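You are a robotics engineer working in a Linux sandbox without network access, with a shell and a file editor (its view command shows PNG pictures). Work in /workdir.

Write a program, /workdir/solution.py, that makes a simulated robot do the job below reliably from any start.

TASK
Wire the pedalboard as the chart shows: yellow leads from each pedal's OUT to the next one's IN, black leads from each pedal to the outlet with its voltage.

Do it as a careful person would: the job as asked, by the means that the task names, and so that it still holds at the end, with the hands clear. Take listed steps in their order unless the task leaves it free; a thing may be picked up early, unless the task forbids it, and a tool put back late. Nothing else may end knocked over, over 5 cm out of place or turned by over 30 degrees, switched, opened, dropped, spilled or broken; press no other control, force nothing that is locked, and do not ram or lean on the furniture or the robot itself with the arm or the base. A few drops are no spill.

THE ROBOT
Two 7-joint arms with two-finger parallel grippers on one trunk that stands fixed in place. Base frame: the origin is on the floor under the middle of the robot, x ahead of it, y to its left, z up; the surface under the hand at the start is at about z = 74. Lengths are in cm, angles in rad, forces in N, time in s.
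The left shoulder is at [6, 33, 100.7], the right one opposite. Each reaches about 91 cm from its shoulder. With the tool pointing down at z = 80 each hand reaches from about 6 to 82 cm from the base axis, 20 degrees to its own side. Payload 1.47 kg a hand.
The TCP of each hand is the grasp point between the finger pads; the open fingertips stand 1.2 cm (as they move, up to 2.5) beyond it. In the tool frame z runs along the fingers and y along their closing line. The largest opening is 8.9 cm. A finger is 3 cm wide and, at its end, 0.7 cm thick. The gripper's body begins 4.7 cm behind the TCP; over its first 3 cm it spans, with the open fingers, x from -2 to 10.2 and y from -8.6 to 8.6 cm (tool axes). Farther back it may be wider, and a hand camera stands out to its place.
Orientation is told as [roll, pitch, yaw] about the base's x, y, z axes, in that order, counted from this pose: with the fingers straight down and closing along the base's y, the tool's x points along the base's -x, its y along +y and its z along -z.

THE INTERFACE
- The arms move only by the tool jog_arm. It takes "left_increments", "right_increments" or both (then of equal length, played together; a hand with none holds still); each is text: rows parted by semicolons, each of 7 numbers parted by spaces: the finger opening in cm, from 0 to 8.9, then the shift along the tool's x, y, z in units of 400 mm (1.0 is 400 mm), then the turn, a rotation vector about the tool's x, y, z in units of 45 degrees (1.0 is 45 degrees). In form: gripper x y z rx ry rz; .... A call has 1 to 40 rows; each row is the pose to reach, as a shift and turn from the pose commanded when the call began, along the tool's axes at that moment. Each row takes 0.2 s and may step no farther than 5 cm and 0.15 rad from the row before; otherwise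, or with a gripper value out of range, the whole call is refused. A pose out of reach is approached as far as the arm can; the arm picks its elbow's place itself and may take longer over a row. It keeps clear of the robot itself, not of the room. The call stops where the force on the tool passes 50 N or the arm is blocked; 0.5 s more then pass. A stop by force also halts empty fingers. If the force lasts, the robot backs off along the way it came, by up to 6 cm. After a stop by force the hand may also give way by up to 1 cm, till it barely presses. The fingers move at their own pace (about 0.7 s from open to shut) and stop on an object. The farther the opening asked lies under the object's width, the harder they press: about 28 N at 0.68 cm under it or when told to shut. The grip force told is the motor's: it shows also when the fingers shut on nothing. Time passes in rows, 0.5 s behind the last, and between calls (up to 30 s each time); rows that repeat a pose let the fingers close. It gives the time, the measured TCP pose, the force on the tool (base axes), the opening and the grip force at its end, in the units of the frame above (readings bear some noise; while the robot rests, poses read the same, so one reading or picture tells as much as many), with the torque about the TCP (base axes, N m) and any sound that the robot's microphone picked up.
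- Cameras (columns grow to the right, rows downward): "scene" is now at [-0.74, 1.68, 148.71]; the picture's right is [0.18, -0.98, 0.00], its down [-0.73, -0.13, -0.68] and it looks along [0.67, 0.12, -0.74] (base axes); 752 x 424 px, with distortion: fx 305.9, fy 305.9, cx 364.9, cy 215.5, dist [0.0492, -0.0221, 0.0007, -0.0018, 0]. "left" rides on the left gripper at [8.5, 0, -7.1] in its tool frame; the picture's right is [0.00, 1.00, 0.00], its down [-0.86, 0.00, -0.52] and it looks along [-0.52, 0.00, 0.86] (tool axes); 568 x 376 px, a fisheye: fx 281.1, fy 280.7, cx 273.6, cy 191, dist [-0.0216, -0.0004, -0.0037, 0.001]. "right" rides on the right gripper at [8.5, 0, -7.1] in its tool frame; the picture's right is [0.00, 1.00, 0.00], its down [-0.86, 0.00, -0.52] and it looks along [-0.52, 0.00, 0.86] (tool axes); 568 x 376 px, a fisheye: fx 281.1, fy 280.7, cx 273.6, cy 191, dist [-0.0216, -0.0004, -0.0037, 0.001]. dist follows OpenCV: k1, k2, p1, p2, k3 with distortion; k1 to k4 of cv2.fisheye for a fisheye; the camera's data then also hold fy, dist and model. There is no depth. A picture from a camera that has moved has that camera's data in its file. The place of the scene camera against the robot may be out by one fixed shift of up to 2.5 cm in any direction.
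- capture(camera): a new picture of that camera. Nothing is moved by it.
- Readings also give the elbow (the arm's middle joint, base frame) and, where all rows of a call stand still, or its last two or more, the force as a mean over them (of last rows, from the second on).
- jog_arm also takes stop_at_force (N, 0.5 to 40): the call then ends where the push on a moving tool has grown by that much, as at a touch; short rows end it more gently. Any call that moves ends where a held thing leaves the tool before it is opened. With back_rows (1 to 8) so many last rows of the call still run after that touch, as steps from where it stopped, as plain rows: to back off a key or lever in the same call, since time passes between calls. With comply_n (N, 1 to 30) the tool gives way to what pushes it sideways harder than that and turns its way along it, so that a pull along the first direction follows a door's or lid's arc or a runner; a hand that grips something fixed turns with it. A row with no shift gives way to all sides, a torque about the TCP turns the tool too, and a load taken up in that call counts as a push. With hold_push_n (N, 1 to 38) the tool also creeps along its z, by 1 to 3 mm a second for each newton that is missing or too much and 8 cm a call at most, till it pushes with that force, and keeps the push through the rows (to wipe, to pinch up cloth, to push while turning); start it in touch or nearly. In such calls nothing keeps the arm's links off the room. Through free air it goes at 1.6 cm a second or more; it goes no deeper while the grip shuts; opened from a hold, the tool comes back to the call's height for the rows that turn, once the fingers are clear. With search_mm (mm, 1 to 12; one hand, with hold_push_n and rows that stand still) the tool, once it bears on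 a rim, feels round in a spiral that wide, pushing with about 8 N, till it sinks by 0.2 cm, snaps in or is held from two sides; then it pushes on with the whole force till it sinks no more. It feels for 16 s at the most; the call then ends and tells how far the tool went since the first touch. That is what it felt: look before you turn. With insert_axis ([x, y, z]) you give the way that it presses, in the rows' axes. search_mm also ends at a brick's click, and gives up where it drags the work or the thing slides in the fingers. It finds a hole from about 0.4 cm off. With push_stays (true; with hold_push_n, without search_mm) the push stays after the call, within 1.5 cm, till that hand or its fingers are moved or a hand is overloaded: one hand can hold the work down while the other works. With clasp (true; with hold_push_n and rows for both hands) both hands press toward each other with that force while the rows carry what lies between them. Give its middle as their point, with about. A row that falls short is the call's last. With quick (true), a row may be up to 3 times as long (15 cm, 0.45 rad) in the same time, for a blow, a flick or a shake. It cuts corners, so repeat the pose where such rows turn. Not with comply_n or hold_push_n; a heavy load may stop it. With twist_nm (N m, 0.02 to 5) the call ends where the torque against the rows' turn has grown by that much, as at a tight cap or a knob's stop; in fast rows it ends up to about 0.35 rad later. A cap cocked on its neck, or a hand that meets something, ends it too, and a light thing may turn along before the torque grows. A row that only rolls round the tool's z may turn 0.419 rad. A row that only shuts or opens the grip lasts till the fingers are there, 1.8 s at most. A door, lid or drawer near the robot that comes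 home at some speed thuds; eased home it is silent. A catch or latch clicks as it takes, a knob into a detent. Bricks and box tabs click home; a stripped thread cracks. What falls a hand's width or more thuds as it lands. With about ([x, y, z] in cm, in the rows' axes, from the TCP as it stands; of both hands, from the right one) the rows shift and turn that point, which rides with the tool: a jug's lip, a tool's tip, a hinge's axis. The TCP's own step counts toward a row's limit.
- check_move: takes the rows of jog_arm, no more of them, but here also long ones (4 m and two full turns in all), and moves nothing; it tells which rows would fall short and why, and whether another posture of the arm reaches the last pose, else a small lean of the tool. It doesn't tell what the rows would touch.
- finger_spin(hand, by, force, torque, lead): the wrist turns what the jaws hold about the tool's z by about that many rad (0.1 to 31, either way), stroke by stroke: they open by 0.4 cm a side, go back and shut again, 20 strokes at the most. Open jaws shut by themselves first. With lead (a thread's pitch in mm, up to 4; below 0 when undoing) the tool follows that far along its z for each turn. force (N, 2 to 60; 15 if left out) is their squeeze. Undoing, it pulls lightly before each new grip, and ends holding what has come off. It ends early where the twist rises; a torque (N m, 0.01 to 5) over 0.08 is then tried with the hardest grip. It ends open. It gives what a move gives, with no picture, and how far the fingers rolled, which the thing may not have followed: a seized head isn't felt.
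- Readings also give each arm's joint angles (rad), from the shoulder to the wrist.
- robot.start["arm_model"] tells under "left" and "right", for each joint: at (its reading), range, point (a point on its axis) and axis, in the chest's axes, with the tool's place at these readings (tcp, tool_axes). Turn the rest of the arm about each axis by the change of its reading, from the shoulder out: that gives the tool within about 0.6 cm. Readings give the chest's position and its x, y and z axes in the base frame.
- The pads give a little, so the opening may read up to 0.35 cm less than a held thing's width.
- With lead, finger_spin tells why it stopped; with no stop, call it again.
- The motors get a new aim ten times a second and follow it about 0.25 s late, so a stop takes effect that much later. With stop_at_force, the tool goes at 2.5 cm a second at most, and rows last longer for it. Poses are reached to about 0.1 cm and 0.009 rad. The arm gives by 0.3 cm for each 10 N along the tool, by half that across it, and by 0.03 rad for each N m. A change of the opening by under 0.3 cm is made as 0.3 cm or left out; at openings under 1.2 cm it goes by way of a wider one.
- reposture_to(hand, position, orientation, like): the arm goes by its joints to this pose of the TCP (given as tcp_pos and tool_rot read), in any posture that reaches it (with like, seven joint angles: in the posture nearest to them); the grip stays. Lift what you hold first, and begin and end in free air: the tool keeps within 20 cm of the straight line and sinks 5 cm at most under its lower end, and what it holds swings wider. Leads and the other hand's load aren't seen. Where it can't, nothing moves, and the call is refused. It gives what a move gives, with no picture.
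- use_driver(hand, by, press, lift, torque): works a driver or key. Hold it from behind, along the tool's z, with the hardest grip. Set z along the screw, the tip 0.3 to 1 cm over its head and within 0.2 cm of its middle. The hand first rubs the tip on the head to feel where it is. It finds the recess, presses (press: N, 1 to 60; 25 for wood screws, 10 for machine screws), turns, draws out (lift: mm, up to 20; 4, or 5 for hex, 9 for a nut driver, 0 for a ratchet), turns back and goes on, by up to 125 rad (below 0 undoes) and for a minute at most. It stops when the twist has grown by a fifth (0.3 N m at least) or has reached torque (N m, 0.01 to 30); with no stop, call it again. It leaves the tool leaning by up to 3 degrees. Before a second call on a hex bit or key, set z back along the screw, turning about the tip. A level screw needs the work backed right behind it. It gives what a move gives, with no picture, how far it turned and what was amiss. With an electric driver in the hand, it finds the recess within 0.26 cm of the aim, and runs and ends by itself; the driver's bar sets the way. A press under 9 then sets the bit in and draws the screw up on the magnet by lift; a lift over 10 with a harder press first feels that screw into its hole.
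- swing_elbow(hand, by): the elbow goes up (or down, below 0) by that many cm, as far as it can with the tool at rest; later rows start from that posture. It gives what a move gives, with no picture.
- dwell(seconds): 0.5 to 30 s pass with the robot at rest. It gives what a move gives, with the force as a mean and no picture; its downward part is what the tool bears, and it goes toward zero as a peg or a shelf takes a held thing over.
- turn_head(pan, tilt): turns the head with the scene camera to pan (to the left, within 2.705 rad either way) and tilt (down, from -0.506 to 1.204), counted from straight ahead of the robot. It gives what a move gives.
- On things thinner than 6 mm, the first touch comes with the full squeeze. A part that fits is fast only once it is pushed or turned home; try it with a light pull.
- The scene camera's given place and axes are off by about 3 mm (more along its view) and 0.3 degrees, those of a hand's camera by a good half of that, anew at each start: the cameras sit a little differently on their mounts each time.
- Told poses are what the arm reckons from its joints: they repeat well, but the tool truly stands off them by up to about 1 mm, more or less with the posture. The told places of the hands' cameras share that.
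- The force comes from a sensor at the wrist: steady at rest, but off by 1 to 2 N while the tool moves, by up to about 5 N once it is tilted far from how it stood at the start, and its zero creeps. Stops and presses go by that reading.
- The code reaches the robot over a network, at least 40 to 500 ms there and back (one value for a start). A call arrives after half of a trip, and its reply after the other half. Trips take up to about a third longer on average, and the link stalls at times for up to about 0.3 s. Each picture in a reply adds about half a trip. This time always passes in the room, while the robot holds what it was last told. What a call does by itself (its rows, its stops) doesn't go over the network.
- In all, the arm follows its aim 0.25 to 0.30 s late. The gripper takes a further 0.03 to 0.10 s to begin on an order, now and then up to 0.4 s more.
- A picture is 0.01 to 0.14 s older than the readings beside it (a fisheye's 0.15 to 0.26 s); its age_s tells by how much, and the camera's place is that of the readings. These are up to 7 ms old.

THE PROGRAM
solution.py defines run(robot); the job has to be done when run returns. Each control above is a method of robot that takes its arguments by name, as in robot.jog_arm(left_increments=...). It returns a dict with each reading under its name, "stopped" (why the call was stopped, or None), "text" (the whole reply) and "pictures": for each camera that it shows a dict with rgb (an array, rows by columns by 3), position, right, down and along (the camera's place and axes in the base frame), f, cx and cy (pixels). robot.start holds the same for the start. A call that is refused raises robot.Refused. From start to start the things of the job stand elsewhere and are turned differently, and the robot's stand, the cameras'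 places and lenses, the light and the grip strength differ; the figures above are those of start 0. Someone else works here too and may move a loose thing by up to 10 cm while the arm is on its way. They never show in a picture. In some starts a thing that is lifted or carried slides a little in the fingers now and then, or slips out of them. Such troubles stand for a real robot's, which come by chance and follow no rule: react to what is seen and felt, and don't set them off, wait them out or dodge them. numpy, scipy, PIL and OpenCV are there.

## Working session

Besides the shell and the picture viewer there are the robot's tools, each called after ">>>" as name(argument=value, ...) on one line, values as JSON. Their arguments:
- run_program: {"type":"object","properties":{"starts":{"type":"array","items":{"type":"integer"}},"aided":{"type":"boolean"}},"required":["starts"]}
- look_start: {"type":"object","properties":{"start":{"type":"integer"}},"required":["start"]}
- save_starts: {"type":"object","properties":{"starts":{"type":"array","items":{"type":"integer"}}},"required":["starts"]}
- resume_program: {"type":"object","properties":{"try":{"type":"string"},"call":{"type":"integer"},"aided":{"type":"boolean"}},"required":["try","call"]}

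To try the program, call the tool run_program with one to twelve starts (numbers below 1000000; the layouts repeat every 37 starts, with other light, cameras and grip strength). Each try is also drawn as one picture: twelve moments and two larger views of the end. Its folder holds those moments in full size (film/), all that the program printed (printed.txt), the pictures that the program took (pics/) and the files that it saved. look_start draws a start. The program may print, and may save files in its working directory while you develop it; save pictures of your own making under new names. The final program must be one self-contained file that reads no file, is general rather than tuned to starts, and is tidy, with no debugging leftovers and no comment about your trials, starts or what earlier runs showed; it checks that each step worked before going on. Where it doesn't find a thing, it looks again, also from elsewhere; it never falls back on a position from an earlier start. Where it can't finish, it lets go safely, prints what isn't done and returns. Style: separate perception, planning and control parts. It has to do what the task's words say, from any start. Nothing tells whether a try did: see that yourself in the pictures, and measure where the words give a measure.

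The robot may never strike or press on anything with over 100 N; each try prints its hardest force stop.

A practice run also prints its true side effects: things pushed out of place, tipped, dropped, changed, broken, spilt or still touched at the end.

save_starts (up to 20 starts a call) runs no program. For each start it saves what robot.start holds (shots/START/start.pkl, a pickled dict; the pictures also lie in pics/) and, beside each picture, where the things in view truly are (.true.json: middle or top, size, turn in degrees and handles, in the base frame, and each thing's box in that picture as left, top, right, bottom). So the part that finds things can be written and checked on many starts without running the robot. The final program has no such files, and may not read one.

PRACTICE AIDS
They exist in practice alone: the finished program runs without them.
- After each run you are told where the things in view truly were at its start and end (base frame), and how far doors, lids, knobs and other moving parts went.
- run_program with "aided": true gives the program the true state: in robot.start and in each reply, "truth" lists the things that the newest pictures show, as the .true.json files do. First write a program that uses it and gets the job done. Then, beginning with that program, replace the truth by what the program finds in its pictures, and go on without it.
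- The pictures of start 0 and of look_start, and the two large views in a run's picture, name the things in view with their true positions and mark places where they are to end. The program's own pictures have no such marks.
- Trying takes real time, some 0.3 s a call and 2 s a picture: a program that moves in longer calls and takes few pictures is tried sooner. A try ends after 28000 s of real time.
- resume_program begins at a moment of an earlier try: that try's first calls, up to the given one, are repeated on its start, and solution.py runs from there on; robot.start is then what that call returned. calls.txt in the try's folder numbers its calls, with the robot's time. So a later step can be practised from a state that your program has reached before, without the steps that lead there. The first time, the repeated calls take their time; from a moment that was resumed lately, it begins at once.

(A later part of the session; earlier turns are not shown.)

View /workdir/v/a.png

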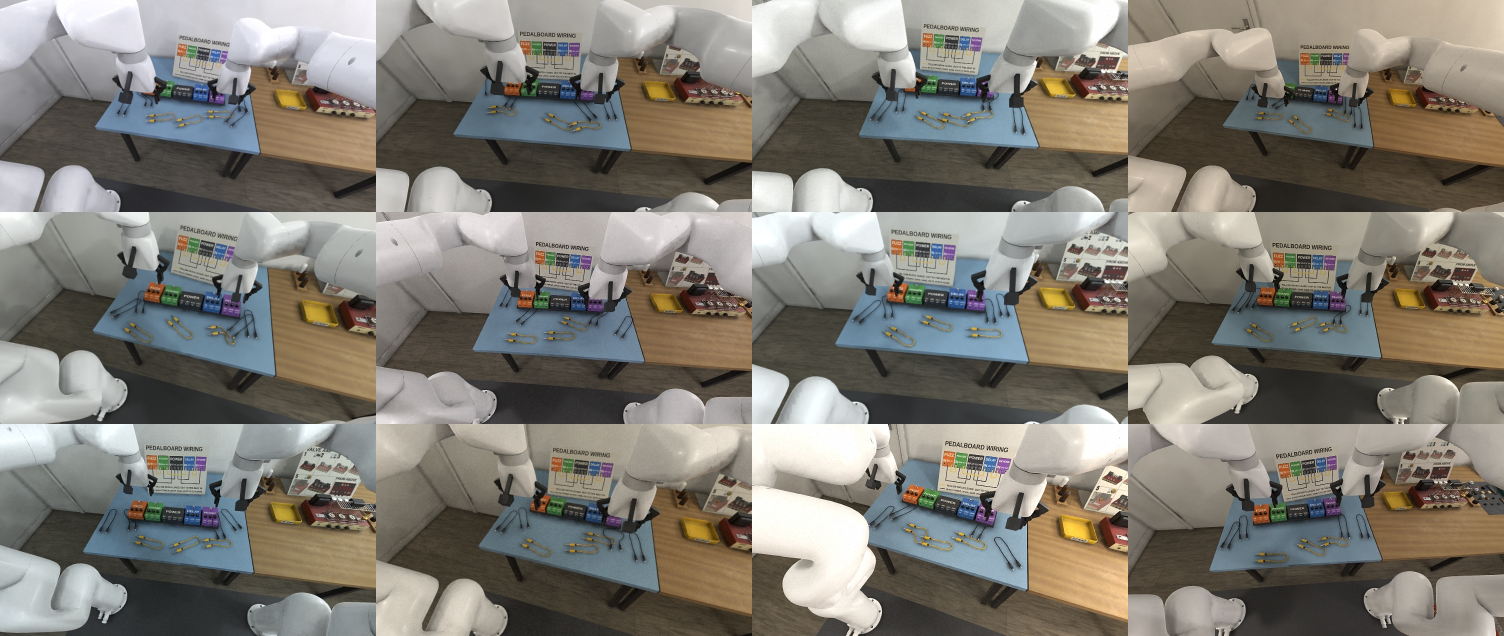

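```bash
cd /workdir && wc -l src/*.py && cat src/00_head.py && cat src/10_view.py
```

```text
  175 src/00_head.py
  159 src/10_view.py
  205 src/20_table.py
   57 src/25_hand.py
  368 src/30_plan.py
  187 src/40_control.py
  556 src/50_job.py
 1707 total
"""Wire a pedalboard: three yellow patch leads and four black power leads.

Lengths are in cm and angles in rad, in the robot's base frame. The board's own
frame has u into the pedals' front faces and v along them, to the left.
A plug is held by its barrel with the hand camera over its pin.
"""
import functools
import itertools
from dataclasses import dataclass, replace

import cv2
import numpy as np
from scipy import ndimage
from scipy.optimize import least_squares
from scipy.spatial.transform import Rotation

# ------------------------------------------------------------------ the things


@dataclass(frozen=True)
class Kind:
    """The build of one kind of lead."""
    name: str
    pin: float          # length of the metal pin
    pin_radius: float
    radius: float       # of the barrel
    cord: float         # length from boot to boot
    cord_radius: float


PATCH = Kind('patch', 3.0, 0.32, 0.7, 25.5, 0.27)
POWER = Kind('power', 1.0, 0.275, 0.6, 32.0, 0.18)
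BARREL, BOOT = 2.6, 1.0

TABLE_Z, TABLE_COLOUR = 74.0, (0.82, 1.0, 1.12)
BOARD_RISE, SOCKET_RISE, PEDAL_RISE, KNOB_RISE = 3.0, 4.73, 7.0, 8.8
BOARD_HALF, BOARD_DEPTH = 28.4, 12.5
PEDAL_HALF, PEDAL_DEPTH = 4.6, 11.8

# The pedals in signal order: name, supply, place along the board, hue of the case.
PEDALS = (('FUZZ', '9V', 22.4, 18), ('PHASER', '18V', 12.0, 122),
          ('DELAY', '12V', -12.0, 215), ('REVERB', '24V', -22.4, 280))
OUTLETS = {'9V': 4.65, '18V': 1.55, '12V': -1.55, '24V': -4.65}
SOCKETS = {f'POWER {volts}': v for volts, v in OUTLETS.items()}
for _name, _volts, _v, _ in PEDALS:
    SOCKETS.update({f'{_name} IN': _v + 3.2, f'{_name} {_volts}': _v, f'{_name} OUT': _v - 3.2})

# Bare places (u, v) on the tops, clear of the knobs and footswitches.
BARE_TOPS = ([(4.0, v) for v in np.linspace(-4.2, 4.2, 7)]
             + [(8.0, pedal[2] + side) for pedal in PEDALS for side in (-2.9, 2.9)])


@dataclass(frozen=True)
class Link:
    """One lead of the chart."""
    kind: Kind
    sockets: tuple

    @property
    def place(self):
        return np.mean([SOCKETS[socket] for socket in self.sockets])


# The power leads go from the outside in, so that no cord hangs before an outlet still to be used.
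PATCH_LINKS = [Link(PATCH, (f'{a[0]} OUT', f'{b[0]} IN')) for a, b in zip(PEDALS, PEDALS[1:])]
POWER_LINKS = [Link(POWER, (f'{PEDALS[k][0]} {PEDALS[k][1]}', f'POWER {PEDALS[k][1]}')) for k in (0, 3, 1, 2)]
CHART = PATCH_LINKS + POWER_LINKS

# The gripper, in its tool frame.
PAD_HALF, FINGER_REACH = 1.6, 2.5
WIDE = 8.9
HANDS = ('left', 'right')

# -------------------------------------------------------------------- geometry

TOOL_DOWN = np.diag([-1.0, 1.0, -1.0])
UP = np.array([0.0, 0.0, 1.0])


def wrap(angle):
    return (angle + np.pi) % (2 * np.pi) - np.pi


def ahead(heading):
    """The level unit vector with this heading."""
    return np.stack(np.broadcast_arrays(np.cos(heading), np.sin(heading), 0.0), -1)


def bearing(vector):
    return np.arctan2(vector[..., 1], vector[..., 0])


def tool_axes(roll_pitch_yaw):
    return Rotation.from_euler('xyz', roll_pitch_yaw).as_matrix() @ TOOL_DOWN


@dataclass
class Pose:
    """A TCP pose: the heading of the camera's side, and the fingers' tilt that way."""
    at: np.ndarray
    heading: float
    tilt: float = 0.0

    @property
    def axes(self):
        return tool_axes([0.0, self.tilt, self.heading + np.pi])

    def moved(self, shift):
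        return Pose(self.at + shift, self.heading, self.tilt)

    def risen(self, rise):
        return Pose(np.r_[self.at[:2], TABLE_Z + rise], self.heading, self.tilt)

    def toward(self, other, share):
        return Pose(*(a + share * (b - a) for a, b in ((self.at, other.at), (self.heading, other.heading),
                                                       (self.tilt, other.tilt))))


@dataclass
class Board:
    """Where the middle of the pedals' front faces stands, and which way they face."""
    x: float
    y: float
    heading: float

    def point(self, u, v, rise=0.0):
        c, s = np.cos(self.heading), np.sin(self.heading)
        return np.stack(np.broadcast_arrays(self.x + u * c - v * s, self.y + u * s + v * c, TABLE_Z + rise), -1)

    def local(self, point):
        c, s = np.cos(self.heading), np.sin(self.heading)
        dx, dy = point[..., 0] - self.x, point[..., 1] - self.y
        return dx * c + dy * s, dy * c - dx * s

    def socket(self, name):
        return self.point(0.0, SOCKETS[name], SOCKET_RISE)

    def tail(self, name):
        """Where the cord leaves the plug in this socket."""
        return self.point(-BARREL - BOOT, SOCKETS[name], SOCKET_RISE)

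    def distance(self, point):
        """The level distance from the board's outline."""
        u, v = self.local(point)
        return np.hypot(np.maximum(np.maximum(-u, u - BOARD_DEPTH), 0), np.maximum(abs(v) - BOARD_HALF, 0))


@dataclass(eq=False)
class Plug:
    """A loose plug; its shoulder is where the pin leaves the barrel."""
    kind: Kind
    shoulder: np.ndarray
    heading: float
    score: float = 0.0
    range: float = 0.0

    def along(self, distance):
        return self.shoulder + np.multiply.outer(distance, ahead(self.heading))

    @property
    def middle(self):
        return self.along(-BARREL / 2)

    @property
    def tail(self):
        return self.along(-BARREL - BOOT)

    def overlaps(self, other):
        """Whether both are sightings of the same barrel, or of the same pin."""
        way = other.middle - self.middle
        return (abs(way @ ahead(self.heading)) < 2.2 and abs(way @ ahead(self.heading + np.pi / 2)) < 0.9
                or np.linalg.norm(other.shoulder - self.shoulder) < 0.9)

    def is_like(self, other, within=1.2):
        return np.linalg.norm(other.middle - self.middle) < within and abs(wrap(other.heading - self.heading)) < 0.5
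# ------------------------------------------------------------------ perception


def box_corners(xs, ys, zs):
    return np.array(list(itertools.product(xs, ys, zs)), float)


def box_edges(corners, count=12):
    """Points on all lines between the corners, as a fisheye bends them."""
    share = np.linspace(0, 1, count)[:, None]
    return np.concatenate([a + share * (b - a) for a, b in itertools.combinations(corners, 2)])


class View:
    """One picture of a hand camera that sits setback behind its told place, with the hand's pose at the time."""

    def __init__(self, picture, tcp, axes, gap, setback=0.0):
        self.rgb = np.asarray(picture['rgb'], np.float32)
        self.tcp, self.axes, self.gap, self.setback = tcp, axes, gap, setback
        u, _, vt = np.linalg.svd(np.array([picture['right'], picture['down'], picture['along']], float).T)
        self.rotation = u @ vt
        self.position = np.array(picture['position'], float) - setback * self.rotation[:, 2]
        self.focal = np.array([picture['f'], picture.get('fy', picture['f'])])
        self.centre = np.array([picture['cx'], picture['cy']])
        self.dist = np.array(picture['dist'], float)

    def _lens(self, theta):
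        k, t2 = self.dist, theta * theta
        return 1 + t2 * (k[0] + t2 * (k[1] + t2 * (k[2] + t2 * k[3])))

    def project(self, points):
        q = (points - self.position) @ self.rotation
        off = np.hypot(q[..., 0], q[..., 1]) + 1e-9
        theta = np.minimum(np.arctan2(off, q[..., 2]), 1.5)
        return q[..., :2] * (theta * self._lens(theta) / off)[..., None] * self.focal + self.centre

    def flatten(self, points, z):
        """Where these points seem to lie on the level plane at z."""
        way = points - self.position
        return self.position + way * ((z - self.position[2]) / way[..., 2])[..., None]

    def sample(self, points, image=None):
        pixels = self.project(points).astype(np.float32)
        return cv2.remap(self.rgb if image is None else image, pixels[..., 0], pixels[..., 1], cv2.INTER_LINEAR)

    def open_pixels(self):
        """The part of the picture inside the lens's circle that the gripper leaves free."""
        rows, columns = np.indices(self.rgb.shape[:2])
        free = (np.hypot(columns - self.centre[0], rows - self.centre[1]) < 1.0 * self.focal[0]).astype(np.uint8)
        half = self.gap / 2
        tip = FINGER_REACH - 1.3 * (max(self.gap - 3.0, 0.0) / (WIDE - 3.0)) ** 2
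        parts = [box_corners((-2, 2.8), (-6, 6), (-7, -4.7))]
        for side in (-1, 1):
            parts.append(box_corners((-PAD_HALF, PAD_HALF), (side * half, side * (half + 1.3)), (tip - 4.2, tip)))
            parts.append(np.concatenate([
                box_corners((-1.3, 1.3), (side * half, side * (half + 1.9)), (tip - 3.9,)),
                box_corners((-1.3, 1.3), (side * half * 0.5, side * (half * 0.8 + 4.8)), (tip - 6.3, -6))]))
        for corners in parts:
            pixels = self.project(self.tcp + box_edges(corners, 4) @ self.axes.T)
            cv2.fillConvexPoly(free, cv2.convexHull(np.round(pixels).astype(np.int32)), 0)
        return cv2.erode(free, np.ones((11, 11), np.uint8), borderValue=0).astype(np.float32)


def level_grid(x0, x1, y0, y1, z, scale):
    xs, ys = np.arange(x0, x1, 1 / scale), np.arange(y0, y1, 1 / scale)
    return np.stack(np.broadcast_arrays(xs[:, None], ys[None, :], z), -1)


def white_balance(view):
    """The channel gains that give the table top, which fills much of this view, its usual colour."""
    grid = level_grid(40, 60, view.position[1] - 20, view.position[1] + 20, TABLE_Z, 2)
    colours = view.sample(grid)[view.sample(grid, view.open_pixels()) > 0.99] + 1
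    casts = np.log(colours / colours[:, 1:2] / TABLE_COLOUR)
    top = (abs(casts).max(1) < 0.35) & (colours[:, 1] > 0.7 * np.percentile(colours[:, 1], 70))
    return np.exp(-np.median(casts[top], 0)).astype(np.float32) if top.sum() > 100 else np.ones(3, np.float32)


def case_colours(rgb):
    """For each pedal, where this image has the colour of its case."""
    hue, saturation, value = cv2.split(cv2.cvtColor(rgb / 255, cv2.COLOR_RGB2HSV))
    return [(abs((hue - pedal[3] + 180) % 360 - 180) < spread) & (saturation > least) & (value > 0.12)
            for pedal, spread, least in zip(PEDALS, (12, 30, 18, 25), (0.62, 0.35, 0.62, 0.35))]


def spot_board(views):
    """The board's rough pose from the colours of the pedals' tops, or None."""
    scale = 2
    grid = level_grid(30, 105, -50, 70, TABLE_Z + PEDAL_RISE, scale)
    cases = np.any([case_colours(view.sample(grid)) for view in views], axis=0).astype(np.float32)
    cases = [cv2.blur(case, (9 * scale + 1, 12 * scale + 1)) for case in cases]
    best, board = 1.2, None
    for heading in np.radians(np.arange(-30, 31, 1.5)):
        total = 0
        for case, pedal in zip(cases, PEDALS):
            dx, dy, _ = Board(0, 0, heading).point(5.5, pedal[2]) * scale
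            total = total + cv2.warpAffine(case, np.float32([[1, 0, -dy], [0, 1, -dx]]), case.shape[::-1])
        total = cv2.GaussianBlur(total, (0, 0), 1.5)
        cell = np.unravel_index(total.argmax(), total.shape)
        if total[cell] > best:
            best, board = total[cell], Board(*grid[cell][:2], heading)
    return board


def pedal_outline(middle, camera_u, camera_v):
    """Places on a pedal's outline as seen from there: u, v, rise and the way out."""
    places = []
    for v in middle + np.linspace(-3.2, 3.2, 5):
        places += [(0.0, v, PEDAL_RISE if camera_u > 0 else BOARD_RISE, -1, 0), (PEDAL_DEPTH, v, PEDAL_RISE, 1, 0)]
    for side in (-1, 1):
        if side * (camera_v - middle) < PEDAL_HALF:
            places += [(u, middle + side * PEDAL_HALF, PEDAL_RISE, 0, side) for u in (1.0, 1.8, 7.0, 8.5, 10.0)]
    return places


def shows_moved(view, board):
    """Whether this view shows the pedals' colours beyond one side of where the board's pose has them."""
    free, out, sides = view.open_pixels(), np.array([[1.0], [2.0]]), {}
    for k, pedal in enumerate(PEDALS):
        u, v, rise, du, dv = np.transpose(pedal_outline(pedal[2], *board.local(view.position)))
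        points = board.point(u + du * out, v + dv * out, rise)
        stray = case_colours(view.sample(points))[k]
        for row, column in np.argwhere(view.sample(points, free) > 0.99):
            sides.setdefault((du[column], dv[column]), []).append(stray[row, column])
    return any(len(side) >= 6 and np.mean(side) > 0.2 for side in sides.values())


def find_edges(view, board, radius):
    """Where each pedal's colour ends: the places on the outlines, each with how far out the edge shows."""
    steps = np.arange(-radius - 0.6, radius + 0.6, 0.02)
    out, along = np.meshgrid(steps, np.linspace(-0.6, 0.6, 9))
    frame, edges = np.ones(view.rgb.shape[:2], np.float32), []
    for _, _, middle, hue in PEDALS:
        colour = view.rgb @ np.float32(np.cos(np.radians(hue - np.array([0, 120, 240]))) / 1.5)
        for u, v, rise, du, dv in pedal_outline(middle, *board.local(view.position)):
            strip = board.point(u + du * out + dv * along, v + dv * out + du * along, rise)
            profile = np.percentile(view.sample(strip, colour), 65, axis=0)
            shown = ndimage.minimum_filter1d(view.sample(strip, frame).min(0) > 0.99, 41) & (abs(steps) < radius)
            drop = -12.5 * ndimage.gaussian_filter1d(profile, 5, order=1) * shown
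            inside = ndimage.uniform_filter1d(profile, 25, origin=12)[drop.argmax()]
            if inside > 8 and drop.max() > max(6, 0.3 * inside):
                edges.append((u, v, rise, du, dv, steps[drop.argmax()]))
    return np.reshape(edges, (-1, 6)).T


def fit_board(view, board):
    """The board's pose and the camera's setback that fit the pedals' outlines, given a rough pose; else None."""
    for radius in (2.5, 0.8):
        u, v, rise, du, dv, out = find_edges(view, board, radius)
        if len(out) < 5:
            return None
        camera_u, camera_v = board.local(view.position)
        outward = np.outer(du, ahead(board.heading)) + np.outer(dv, ahead(board.heading + np.pi / 2))
        slope = (du * (u - camera_u) + dv * (v - camera_v)) / (view.position[2] - TABLE_Z - rise)
        effect = np.c_[du, dv, dv * u - du * v, (outward + np.outer(slope, UP)) @ view.rotation[:, 2]]
        fit = least_squares(lambda q: np.r_[(effect @ q - out) / (1 + slope ** 2), q[2], 0.1 * q[3]], np.zeros(4),
                            loss='cauchy', f_scale=0.07, x_scale=[1, 1, 0.05, 1])
        board = Board(*board.point(*fit.x[:2])[:2], board.heading + fit.x[2])
    good = abs(fit.fun[:-2]) < 0.2
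    return (board, view.setback + fit.x[3]) if good[du != 0].sum() >= 3 and good[dv != 0].sum() >= 2 else None
```

```bash
cd /workdir && cat src/20_table.py
```

```text
def disc(radius):
    size = 2 * int(round(radius)) + 1
    return cv2.getStructuringElement(cv2.MORPH_ELLIPSE, (size, size))


def ramp(value, low, high):
    return np.clip((value - low) / (high - low), 0, 1)


def masked_blur(image, mask, sigma):
    """The image smoothed over the masked pixels alone, and carried on into the gaps between them."""
    total, weight = 0.0, 1e-12
    for scale, share in ((1, 1.0), (4, 0.02), (16, 1e-4)):
        small = [cv2.resize(layer, None, fx=1 / (2 * scale), fy=1 / (2 * scale), interpolation=cv2.INTER_AREA)
                 for layer in (image * mask, mask)]
        blurred = [cv2.resize(cv2.GaussianBlur(layer, (0, 0), sigma / 2), image.shape[::-1]) for layer in small]
        total, weight = total + share * blurred[0], weight + share * blurred[1]
    return total / weight


class TableMap:
    """What one view shows of the leads, laid flat at the height of a lying plug."""
    SCALE = 8
    Z = TABLE_Z + 0.55

    def __init__(self, view, board):
        self.view, self.board = view, board
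        span = min(1.4 * (view.position[2] - TABLE_Z), 42)
        self.grid = level_grid(*(view.position[:2, None] + [-span, span]).ravel(), self.Z, self.SCALE)
        self.origin = self.grid[0, 0]
        self.rgb = view.sample(self.grid)
        self.hidden = self._behind_board()
        self.seen = (view.sample(self.grid, view.open_pixels()) > 0.99) & (self.hidden == 0)
        self._classify()

    def cells(self, points):
        return (points[..., :2] - self.origin[:2]) * self.SCALE

    def read(self, layer, points, outside=0.0):
        cells = np.moveaxis(self.cells(points), -1, 0)
        return ndimage.map_coordinates(layer, cells, np.float32, order=1, cval=outside)

    def colour(self, kind):
        return self.yellow if kind is PATCH else self.black

    def barrel(self, kind):
        return self.yellow if kind is PATCH else self.glossy_black

    def _behind_board(self):
        corners = box_corners((-0.5, BOARD_DEPTH), (-BOARD_HALF - 0.1, BOARD_HALF + 0.1), (1.4, 3.0))
        cases = box_corners((-0.1, BOARD_DEPTH), (-BOARD_HALF + 1.2, BOARD_HALF - 1.2), (PEDAL_RISE + 0.2,))
        flat = self.view.flatten(self.board.point(*np.r_[corners, cases].T), self.Z)
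        hidden = np.zeros(self.grid.shape[:2], np.uint8)
        cv2.fillConvexPoly(hidden, cv2.convexHull(np.round(self.cells(flat)[:, ::-1]).astype(np.int32)), 1)
        return hidden

    def _find_top(self, blank):
        """The table top: the hull of the large blank patches."""
        _, labels, stats, _ = cv2.connectedComponentsWithStats(blank.astype(np.uint8))
        large = np.flatnonzero(stats[1:, cv2.CC_STAT_AREA] > 60 * self.SCALE ** 2) + 1
        top = np.zeros(blank.shape, np.uint8)
        if len(large):
            cv2.fillConvexPoly(top, cv2.convexHull(cv2.findNonZero(np.isin(labels, large).astype(np.uint8))), 1)
        return top > 0

    def _classify(self):
        """Split the picture into table top, yellow, black and bare metal, each from 0 to 1."""
        red, green, blue = cv2.split(cv2.GaussianBlur(self.rgb, (0, 0), 0.6))
        u, v = self.board.local(self.grid)
        tint = cv2.GaussianBlur((blue - red) / (blue + red + 20), (0, 0), 1.2)
        sure = self.seen & (u > -22) & (abs(v) < 42)
        usual_tint, usual_blue = (np.median(layer[sure if sure.sum() > 500 else self.seen]) for layer in (tint, blue))
        blank = self.seen & (tint > 0.35 * usual_tint) & (blue > 0.35 * usual_blue)
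        blank = cv2.morphologyEx(blank.astype(np.uint8), cv2.MORPH_OPEN, disc(3))
        self.top = self._find_top(blank)
        inner = (cv2.erode(blank, disc(2)) * self.top).astype(np.float32)
        light, warmth = (masked_blur(layer, inner, self.SCALE) + 1e-3 for layer in (green, red / (blue + 5)))

        on, bright = self.seen & self.top, green / light
        self.yellow = ramp(((red + green) / 2 - blue) / light, 0.0, 0.5) * on
        plain = ramp(self.yellow, 0.5, 0.1) * on
        grey = ramp(red / (blue + 5) / warmth, 1.1, 1.3) * plain
        self.black = ramp(bright, 0.78, 0.52) * plain
        self.metal = np.maximum(grey * ramp(bright, 0.62, 0.88), ramp(bright, 1.15, 1.35) * plain)
        self.pin = np.maximum(self.metal, 0.8 * np.maximum(grey, self.black))
        self.glossy_black = np.maximum(self.black, grey * ramp(bright, 1.0, 0.8))
        self.dark_line = ramp(cv2.morphologyEx(np.minimum(bright, 1), cv2.MORPH_BLACKHAT, disc(4)), 0.1, 0.28) * plain
        self.thing = np.maximum(self.yellow, np.maximum(self.black, self.metal))

    def _plug_score(self, kind, shoulders, headings):
        """How well a plug of this kind fits at each of these places, at most 1; its pin may be under the board."""
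        way, side = ahead(headings), ahead(headings + np.pi / 2)

        def mean(layer, alongs, acrosses):
            spots = np.array(list(itertools.product(alongs, acrosses)))
            points = shoulders[..., None, :] + spots[:, :1] * way[..., None, :] + spots[:, 1:] * side[..., None, :]
            return self.read(layer, points).mean(-1)

        colour, body = self.colour(kind), (-0.45, -1.0, -1.6, -2.2)
        barrel = mean(self.barrel(kind), body, (-kind.radius + 0.2, 0, kind.radius - 0.2))
        beside = mean(colour, body, (-kind.radius - 0.3, kind.radius + 0.3))
        shine, pins = (self.pin, np.linspace(0.5, 2.7, 5)) if kind is PATCH else (self.metal, (0.3, 0.5, 0.7))
        pin = mean(shine, pins, (-0.1, 0.1)) - 0.5 * mean(shine, pins, (-0.7, 0.7))
        pin += 0.4 * mean(self.hidden, pins, (0.0,))
        boot = mean(self.black, (-3.1, -3.4), (-0.08, 0.08)) - 0.6 * mean(self.black, (-3.3, -3.6), (-0.7, 0.7))
        front = mean(self.barrel(kind), (0.6, 0.85), (-0.45, 0, 0.45))
        fit = 0.3 * barrel - 0.2 * beside + 0.45 * np.minimum(pin / 0.65, 1) + 0.25 * boot - 0.15 * front
        return fit - 1.5 * np.maximum(0.75 - barrel, 0) - np.maximum(0.2 - pin, 0)

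    def plugs(self, kind):
        """The loose plugs of this kind."""
        kernel = disc(0.75 * kind.radius * self.SCALE).astype(np.float32)
        thick = cv2.filter2D(self.barrel(kind), -1, kernel / kernel.sum()) > 0.7
        middles = self.grid[::2, ::2][thick[::2, ::2]]
        if not len(middles):
            return []
        headings = np.radians(np.arange(0, 360, 10.0))
        shoulders = middles[:, None] + ahead(headings) * BARREL / 2
        scores = self._plug_score(kind, shoulders, np.broadcast_to(headings, shoulders.shape[:2]))
        turns, scores = scores.argmax(1), scores.max(1)
        found = []
        while scores.max() > 0.35:
            best = scores.argmax()
            plug = self._refine(kind, shoulders[best, turns[best]], headings[turns[best]])
            scores[np.linalg.norm(middles - middles[best], axis=1) < 1.0] = 0
            if plug.score > 0.5 and not any(plug.overlaps(other) for other in found):
                found.append(plug)
        return found

    def find_again(self, plug):
        """This plug as this view shows it, or None."""
        return next((other for other in self.plugs(plug.kind) if other.is_like(plug, 1.6)), None)

    def _refine(self, kind, shoulder, heading):
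        middle = shoulder - ahead(heading) * BARREL / 2
        moves = box_corners(*[np.arange(-2, 3)] * 3)
        for step in (0.16, 0.07):
            middles = middle + moves * [step, step, 0]
            headings = heading + moves[:, 2] * step / 2
            scores = self._plug_score(kind, middles + ahead(headings) * BARREL / 2, headings)
            weight = np.exp((scores - scores.max()) / 0.012)
            middle, heading = weight @ middles / weight.sum(), weight @ headings / weight.sum()
        middle = self.view.flatten(middle, TABLE_Z + kind.radius)
        return Plug(kind, middle + ahead(heading) * BARREL / 2, wrap(heading), scores.max(),
                    np.linalg.norm(middle - self.view.position))

    def crowding(self, centre, heading, inner, outer, shift):
        """The share of the strips beside this line, where the fingers land and close, that is not bare table."""
        acrosses = np.r_[np.linspace(inner, outer + shift, 7), -np.linspace(inner, outer - shift, 7)]
        spots = np.array(list(itertools.product(np.linspace(-PAD_HALF, PAD_HALF, 17), acrosses)))
        points = centre + spots[:, :1] * ahead(heading) + spots[:, 1:] * ahead(heading + np.pi / 2)
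        return np.mean(self.read(self.thing, points) > 0.55)

    def cord_beside(self, kind, point, heading):
        """The shift from this place onto the cord that runs by it with this heading, or None."""
        shifts = np.outer(np.linspace(-2.5, 2.5, 101), ahead(heading + np.pi / 2))
        stretch = point + np.outer(np.linspace(-0.8, 0.8, 9), ahead(heading))
        points = self.view.flatten(stretch + shifts[:, None], self.Z)
        cover = ndimage.gaussian_filter1d(self.read(self.colour(kind), points).mean(1), 3)
        best = np.argmax(cover - 0.15 * np.linalg.norm(shifts, axis=1))
        return shifts[best] if cover[best] > 0.3 else None

    def room(self):
        """For each cell, how far it is from the nearest lead and from the table's edge."""
        leads = cv2.morphologyEx((np.maximum(self.yellow, self.black) > 0.55).astype(np.uint8), cv2.MORPH_OPEN, disc(1))
        top = np.pad(self.top.astype(np.uint8), 1)
        return (cv2.distanceTransform(1 - leads, cv2.DIST_L2, 3) / self.SCALE,
                cv2.distanceTransform(top, cv2.DIST_L2, 3)[1:-1, 1:-1] / self.SCALE)

    def follow(self, kind, start, heading, plugs=()):
        """Follow a cord from start, by a beam search for a smooth path along its colour.

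        Gives the path as far as the cord shows, and for each of the plugs the cost and the path of reaching it.
        """
        step, turns = 0.5, np.linspace(-0.45, 0.45, 11)
        near_yellow = cv2.dilate(self.yellow, disc(2))
        dark = np.maximum(self.black, self.dark_line) * (1 - 0.5 * near_yellow)
        own, crossing = (self.yellow, self.black) if kind is PATCH else (dark, near_yellow)
        evidence = cv2.blur(np.maximum(own, 0.41 * crossing), (2, 2), anchor=(0, 0))
        misfit = np.where(self.seen & self.top, 1 - np.minimum(evidence / 0.75, 1), 0.45)
        shifts = np.linspace(-0.4, 0.4, 5)
        paths = (self.view.flatten(start, self.Z) + shifts[:, None] * ahead(heading + np.pi / 2))[:, None]
        headings, bends, costs = np.full(5, float(heading)), np.zeros(5), shifts ** 2
        shown, gain, reached = paths[2] + np.outer((0, step), ahead(heading)), 0.0, [(np.inf, None)] * len(plugs)
        for count in range(1, int(1.25 * kind.cord / step)):
            parents, bend = np.repeat(np.arange(len(costs)), len(turns)), np.tile(turns, len(costs))
            way = headings[parents] + bend
            ends = paths[parents, -1] + step * ahead(way)
            astray = self.read(misfit, ends, 0.45)
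            cost = costs[parents] + astray + 2.0 * bend ** 2 + 2.0 * (bend - bends[parents]) ** 2
            order, grain = np.argsort(cost), np.where(astray > 0.44, 2.0, 1.0)[:, None]
            keys = (np.round(np.c_[ends[:, :2] / 0.25, way / 0.15] / grain) * grain)[order] @ [1e7, 1e3, 1]
            kept = order[np.sort(np.unique(keys, return_index=True)[1])[:900]]
            paths = np.concatenate([paths[parents[kept]], ends[kept, None]], 1)
            headings, bends, costs = way[kept], bend[kept], cost[kept]
            if 0.35 * count - costs[0] > gain and count * step < 1.1 * kind.cord:
                shown, gain = paths[0], 0.35 * count - costs[0]
            for k, plug in enumerate(plugs):
                miss = np.linalg.norm(paths[:, -1, :2] - plug.tail[:2], axis=1)
                total = (costs + (miss / 0.6) ** 2 + (wrap(headings - plug.heading) / 0.6) ** 2
                         + ((count * step - kind.cord) / 3.5) ** 2)
                if total.min() < reached[k][0]:
                    reached[k] = total.min(), paths[total.argmin()]
        return shown, reached
```

```bash
cd /workdir && cat src/25_hand.py
```

```text
@dataclass
class Held:
    """A plug in the fingers: where its shoulder sits in the tool frame, and the tilt that keeps it level."""
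    kind: Kind
    shoulder: np.ndarray
    tilt: float

    @property
    def way(self):
        return np.array([np.cos(self.tilt), 0.0, np.sin(self.tilt)])

    def pose_for(self, shoulder, heading):
        """The TCP pose that puts the plug's shoulder there."""
        pose = Pose(shoulder, heading, self.tilt)
        return pose.moved(-pose.axes @ self.shoulder)


def measure_held(view, held):
    """How far ahead of and beside its expected place the held plug shows, or None if it doesn't."""
    kind, scale = held.kind, 25
    steps = np.arange(-1.6, kind.pin + 1.8, 1 / scale)
    along, across = np.meshgrid(steps, np.arange(-1.6, 1.6, 1 / scale), indexing='ij')
    plane = held.shoulder + along[..., None] * held.way + across[..., None] * [0, 1, 0]
    red, green, blue = cv2.split(cv2.GaussianBlur(view.sample(view.tcp + plane @ view.axes.T), (0, 0), 1.0))
    tint = (blue - red) / (blue + red + 20)
    table_tint, light = (max(np.percentile(layer[along > 0.5], 60), 0.02) for layer in (tint, green))
    untinted = ramp(tint / table_tint, 0.75, 0.35).astype(np.float32)
    silhouettes = untinted, np.maximum(untinted, ramp(green / light, 0.6, 0.4).astype(np.float32))

    sight = (view.position - view.tcp) @ view.axes - held.shoulder
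    slant = sight @ held.way / np.linalg.norm(np.cross(sight, held.way))
    pin = np.hypot(np.maximum(along - kind.pin + kind.pin_radius, 0), across) < kind.pin_radius
    shape = pin | (np.hypot(np.maximum(along, 0) / slant, across) < kind.radius)
    depth = ndimage.distance_transform_edt(shape) - ndimage.distance_transform_edt(~shape)
    rim = (abs(depth) < 0.22 * scale) & (along > -0.2)
    inside, outside = rim & shape, rim & ~shape
    kernel = np.float32(inside / inside.sum() - outside / outside.sum())[scale:-scale, scale // 2:-(scale // 2)]
    match = max((cv2.matchTemplate(silhouette, kernel, cv2.TM_CCORR) for silhouette in silhouettes), key=np.max)
    row, column = ndimage.center_of_mass(np.maximum(match - 0.92 * match.max(), 1e-9))
    beside = (column - scale // 2) / scale

    strip = np.log(blue[:, abs(across[0] - beside) < 0.13].mean(1) + 0.15 * light)
    root = (row - scale) / scale - kind.pin_radius * slant
    edge = ndimage.gaussian_filter1d(strip, 0.08 * scale, order=1) * scale * (abs(steps - root + 0.2) < 0.75)
    if match.max() < 0.21 or edge.max() < 1.3:
        return None
    return np.average(steps, weights=np.maximum(edge - 0.6 * edge.max(), 0)) + kind.pin_radius * slant, beside


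def shows_seated(view, board, socket, kind):
    """Whether this view from above shows a barrel standing out of the socket."""
    u, v = np.meshgrid(np.linspace(-2.3, -1.5, 5), SOCKETS[socket] + np.linspace(-0.3, 0.3, 5))
    _, green, blue = np.median(view.sample(board.point(u, v, SOCKET_RISE)).reshape(-1, 3), 0)
    if kind is PATCH:
        return blue < 0.6 * green
    u, v = np.meshgrid(np.linspace(-6, -2, 9), SOCKETS[socket] + np.linspace(-4, 4, 17))
    return green < 0.62 * np.percentile(view.sample(board.point(u, v))[..., 1], 70) and blue > 0.6 * green
```

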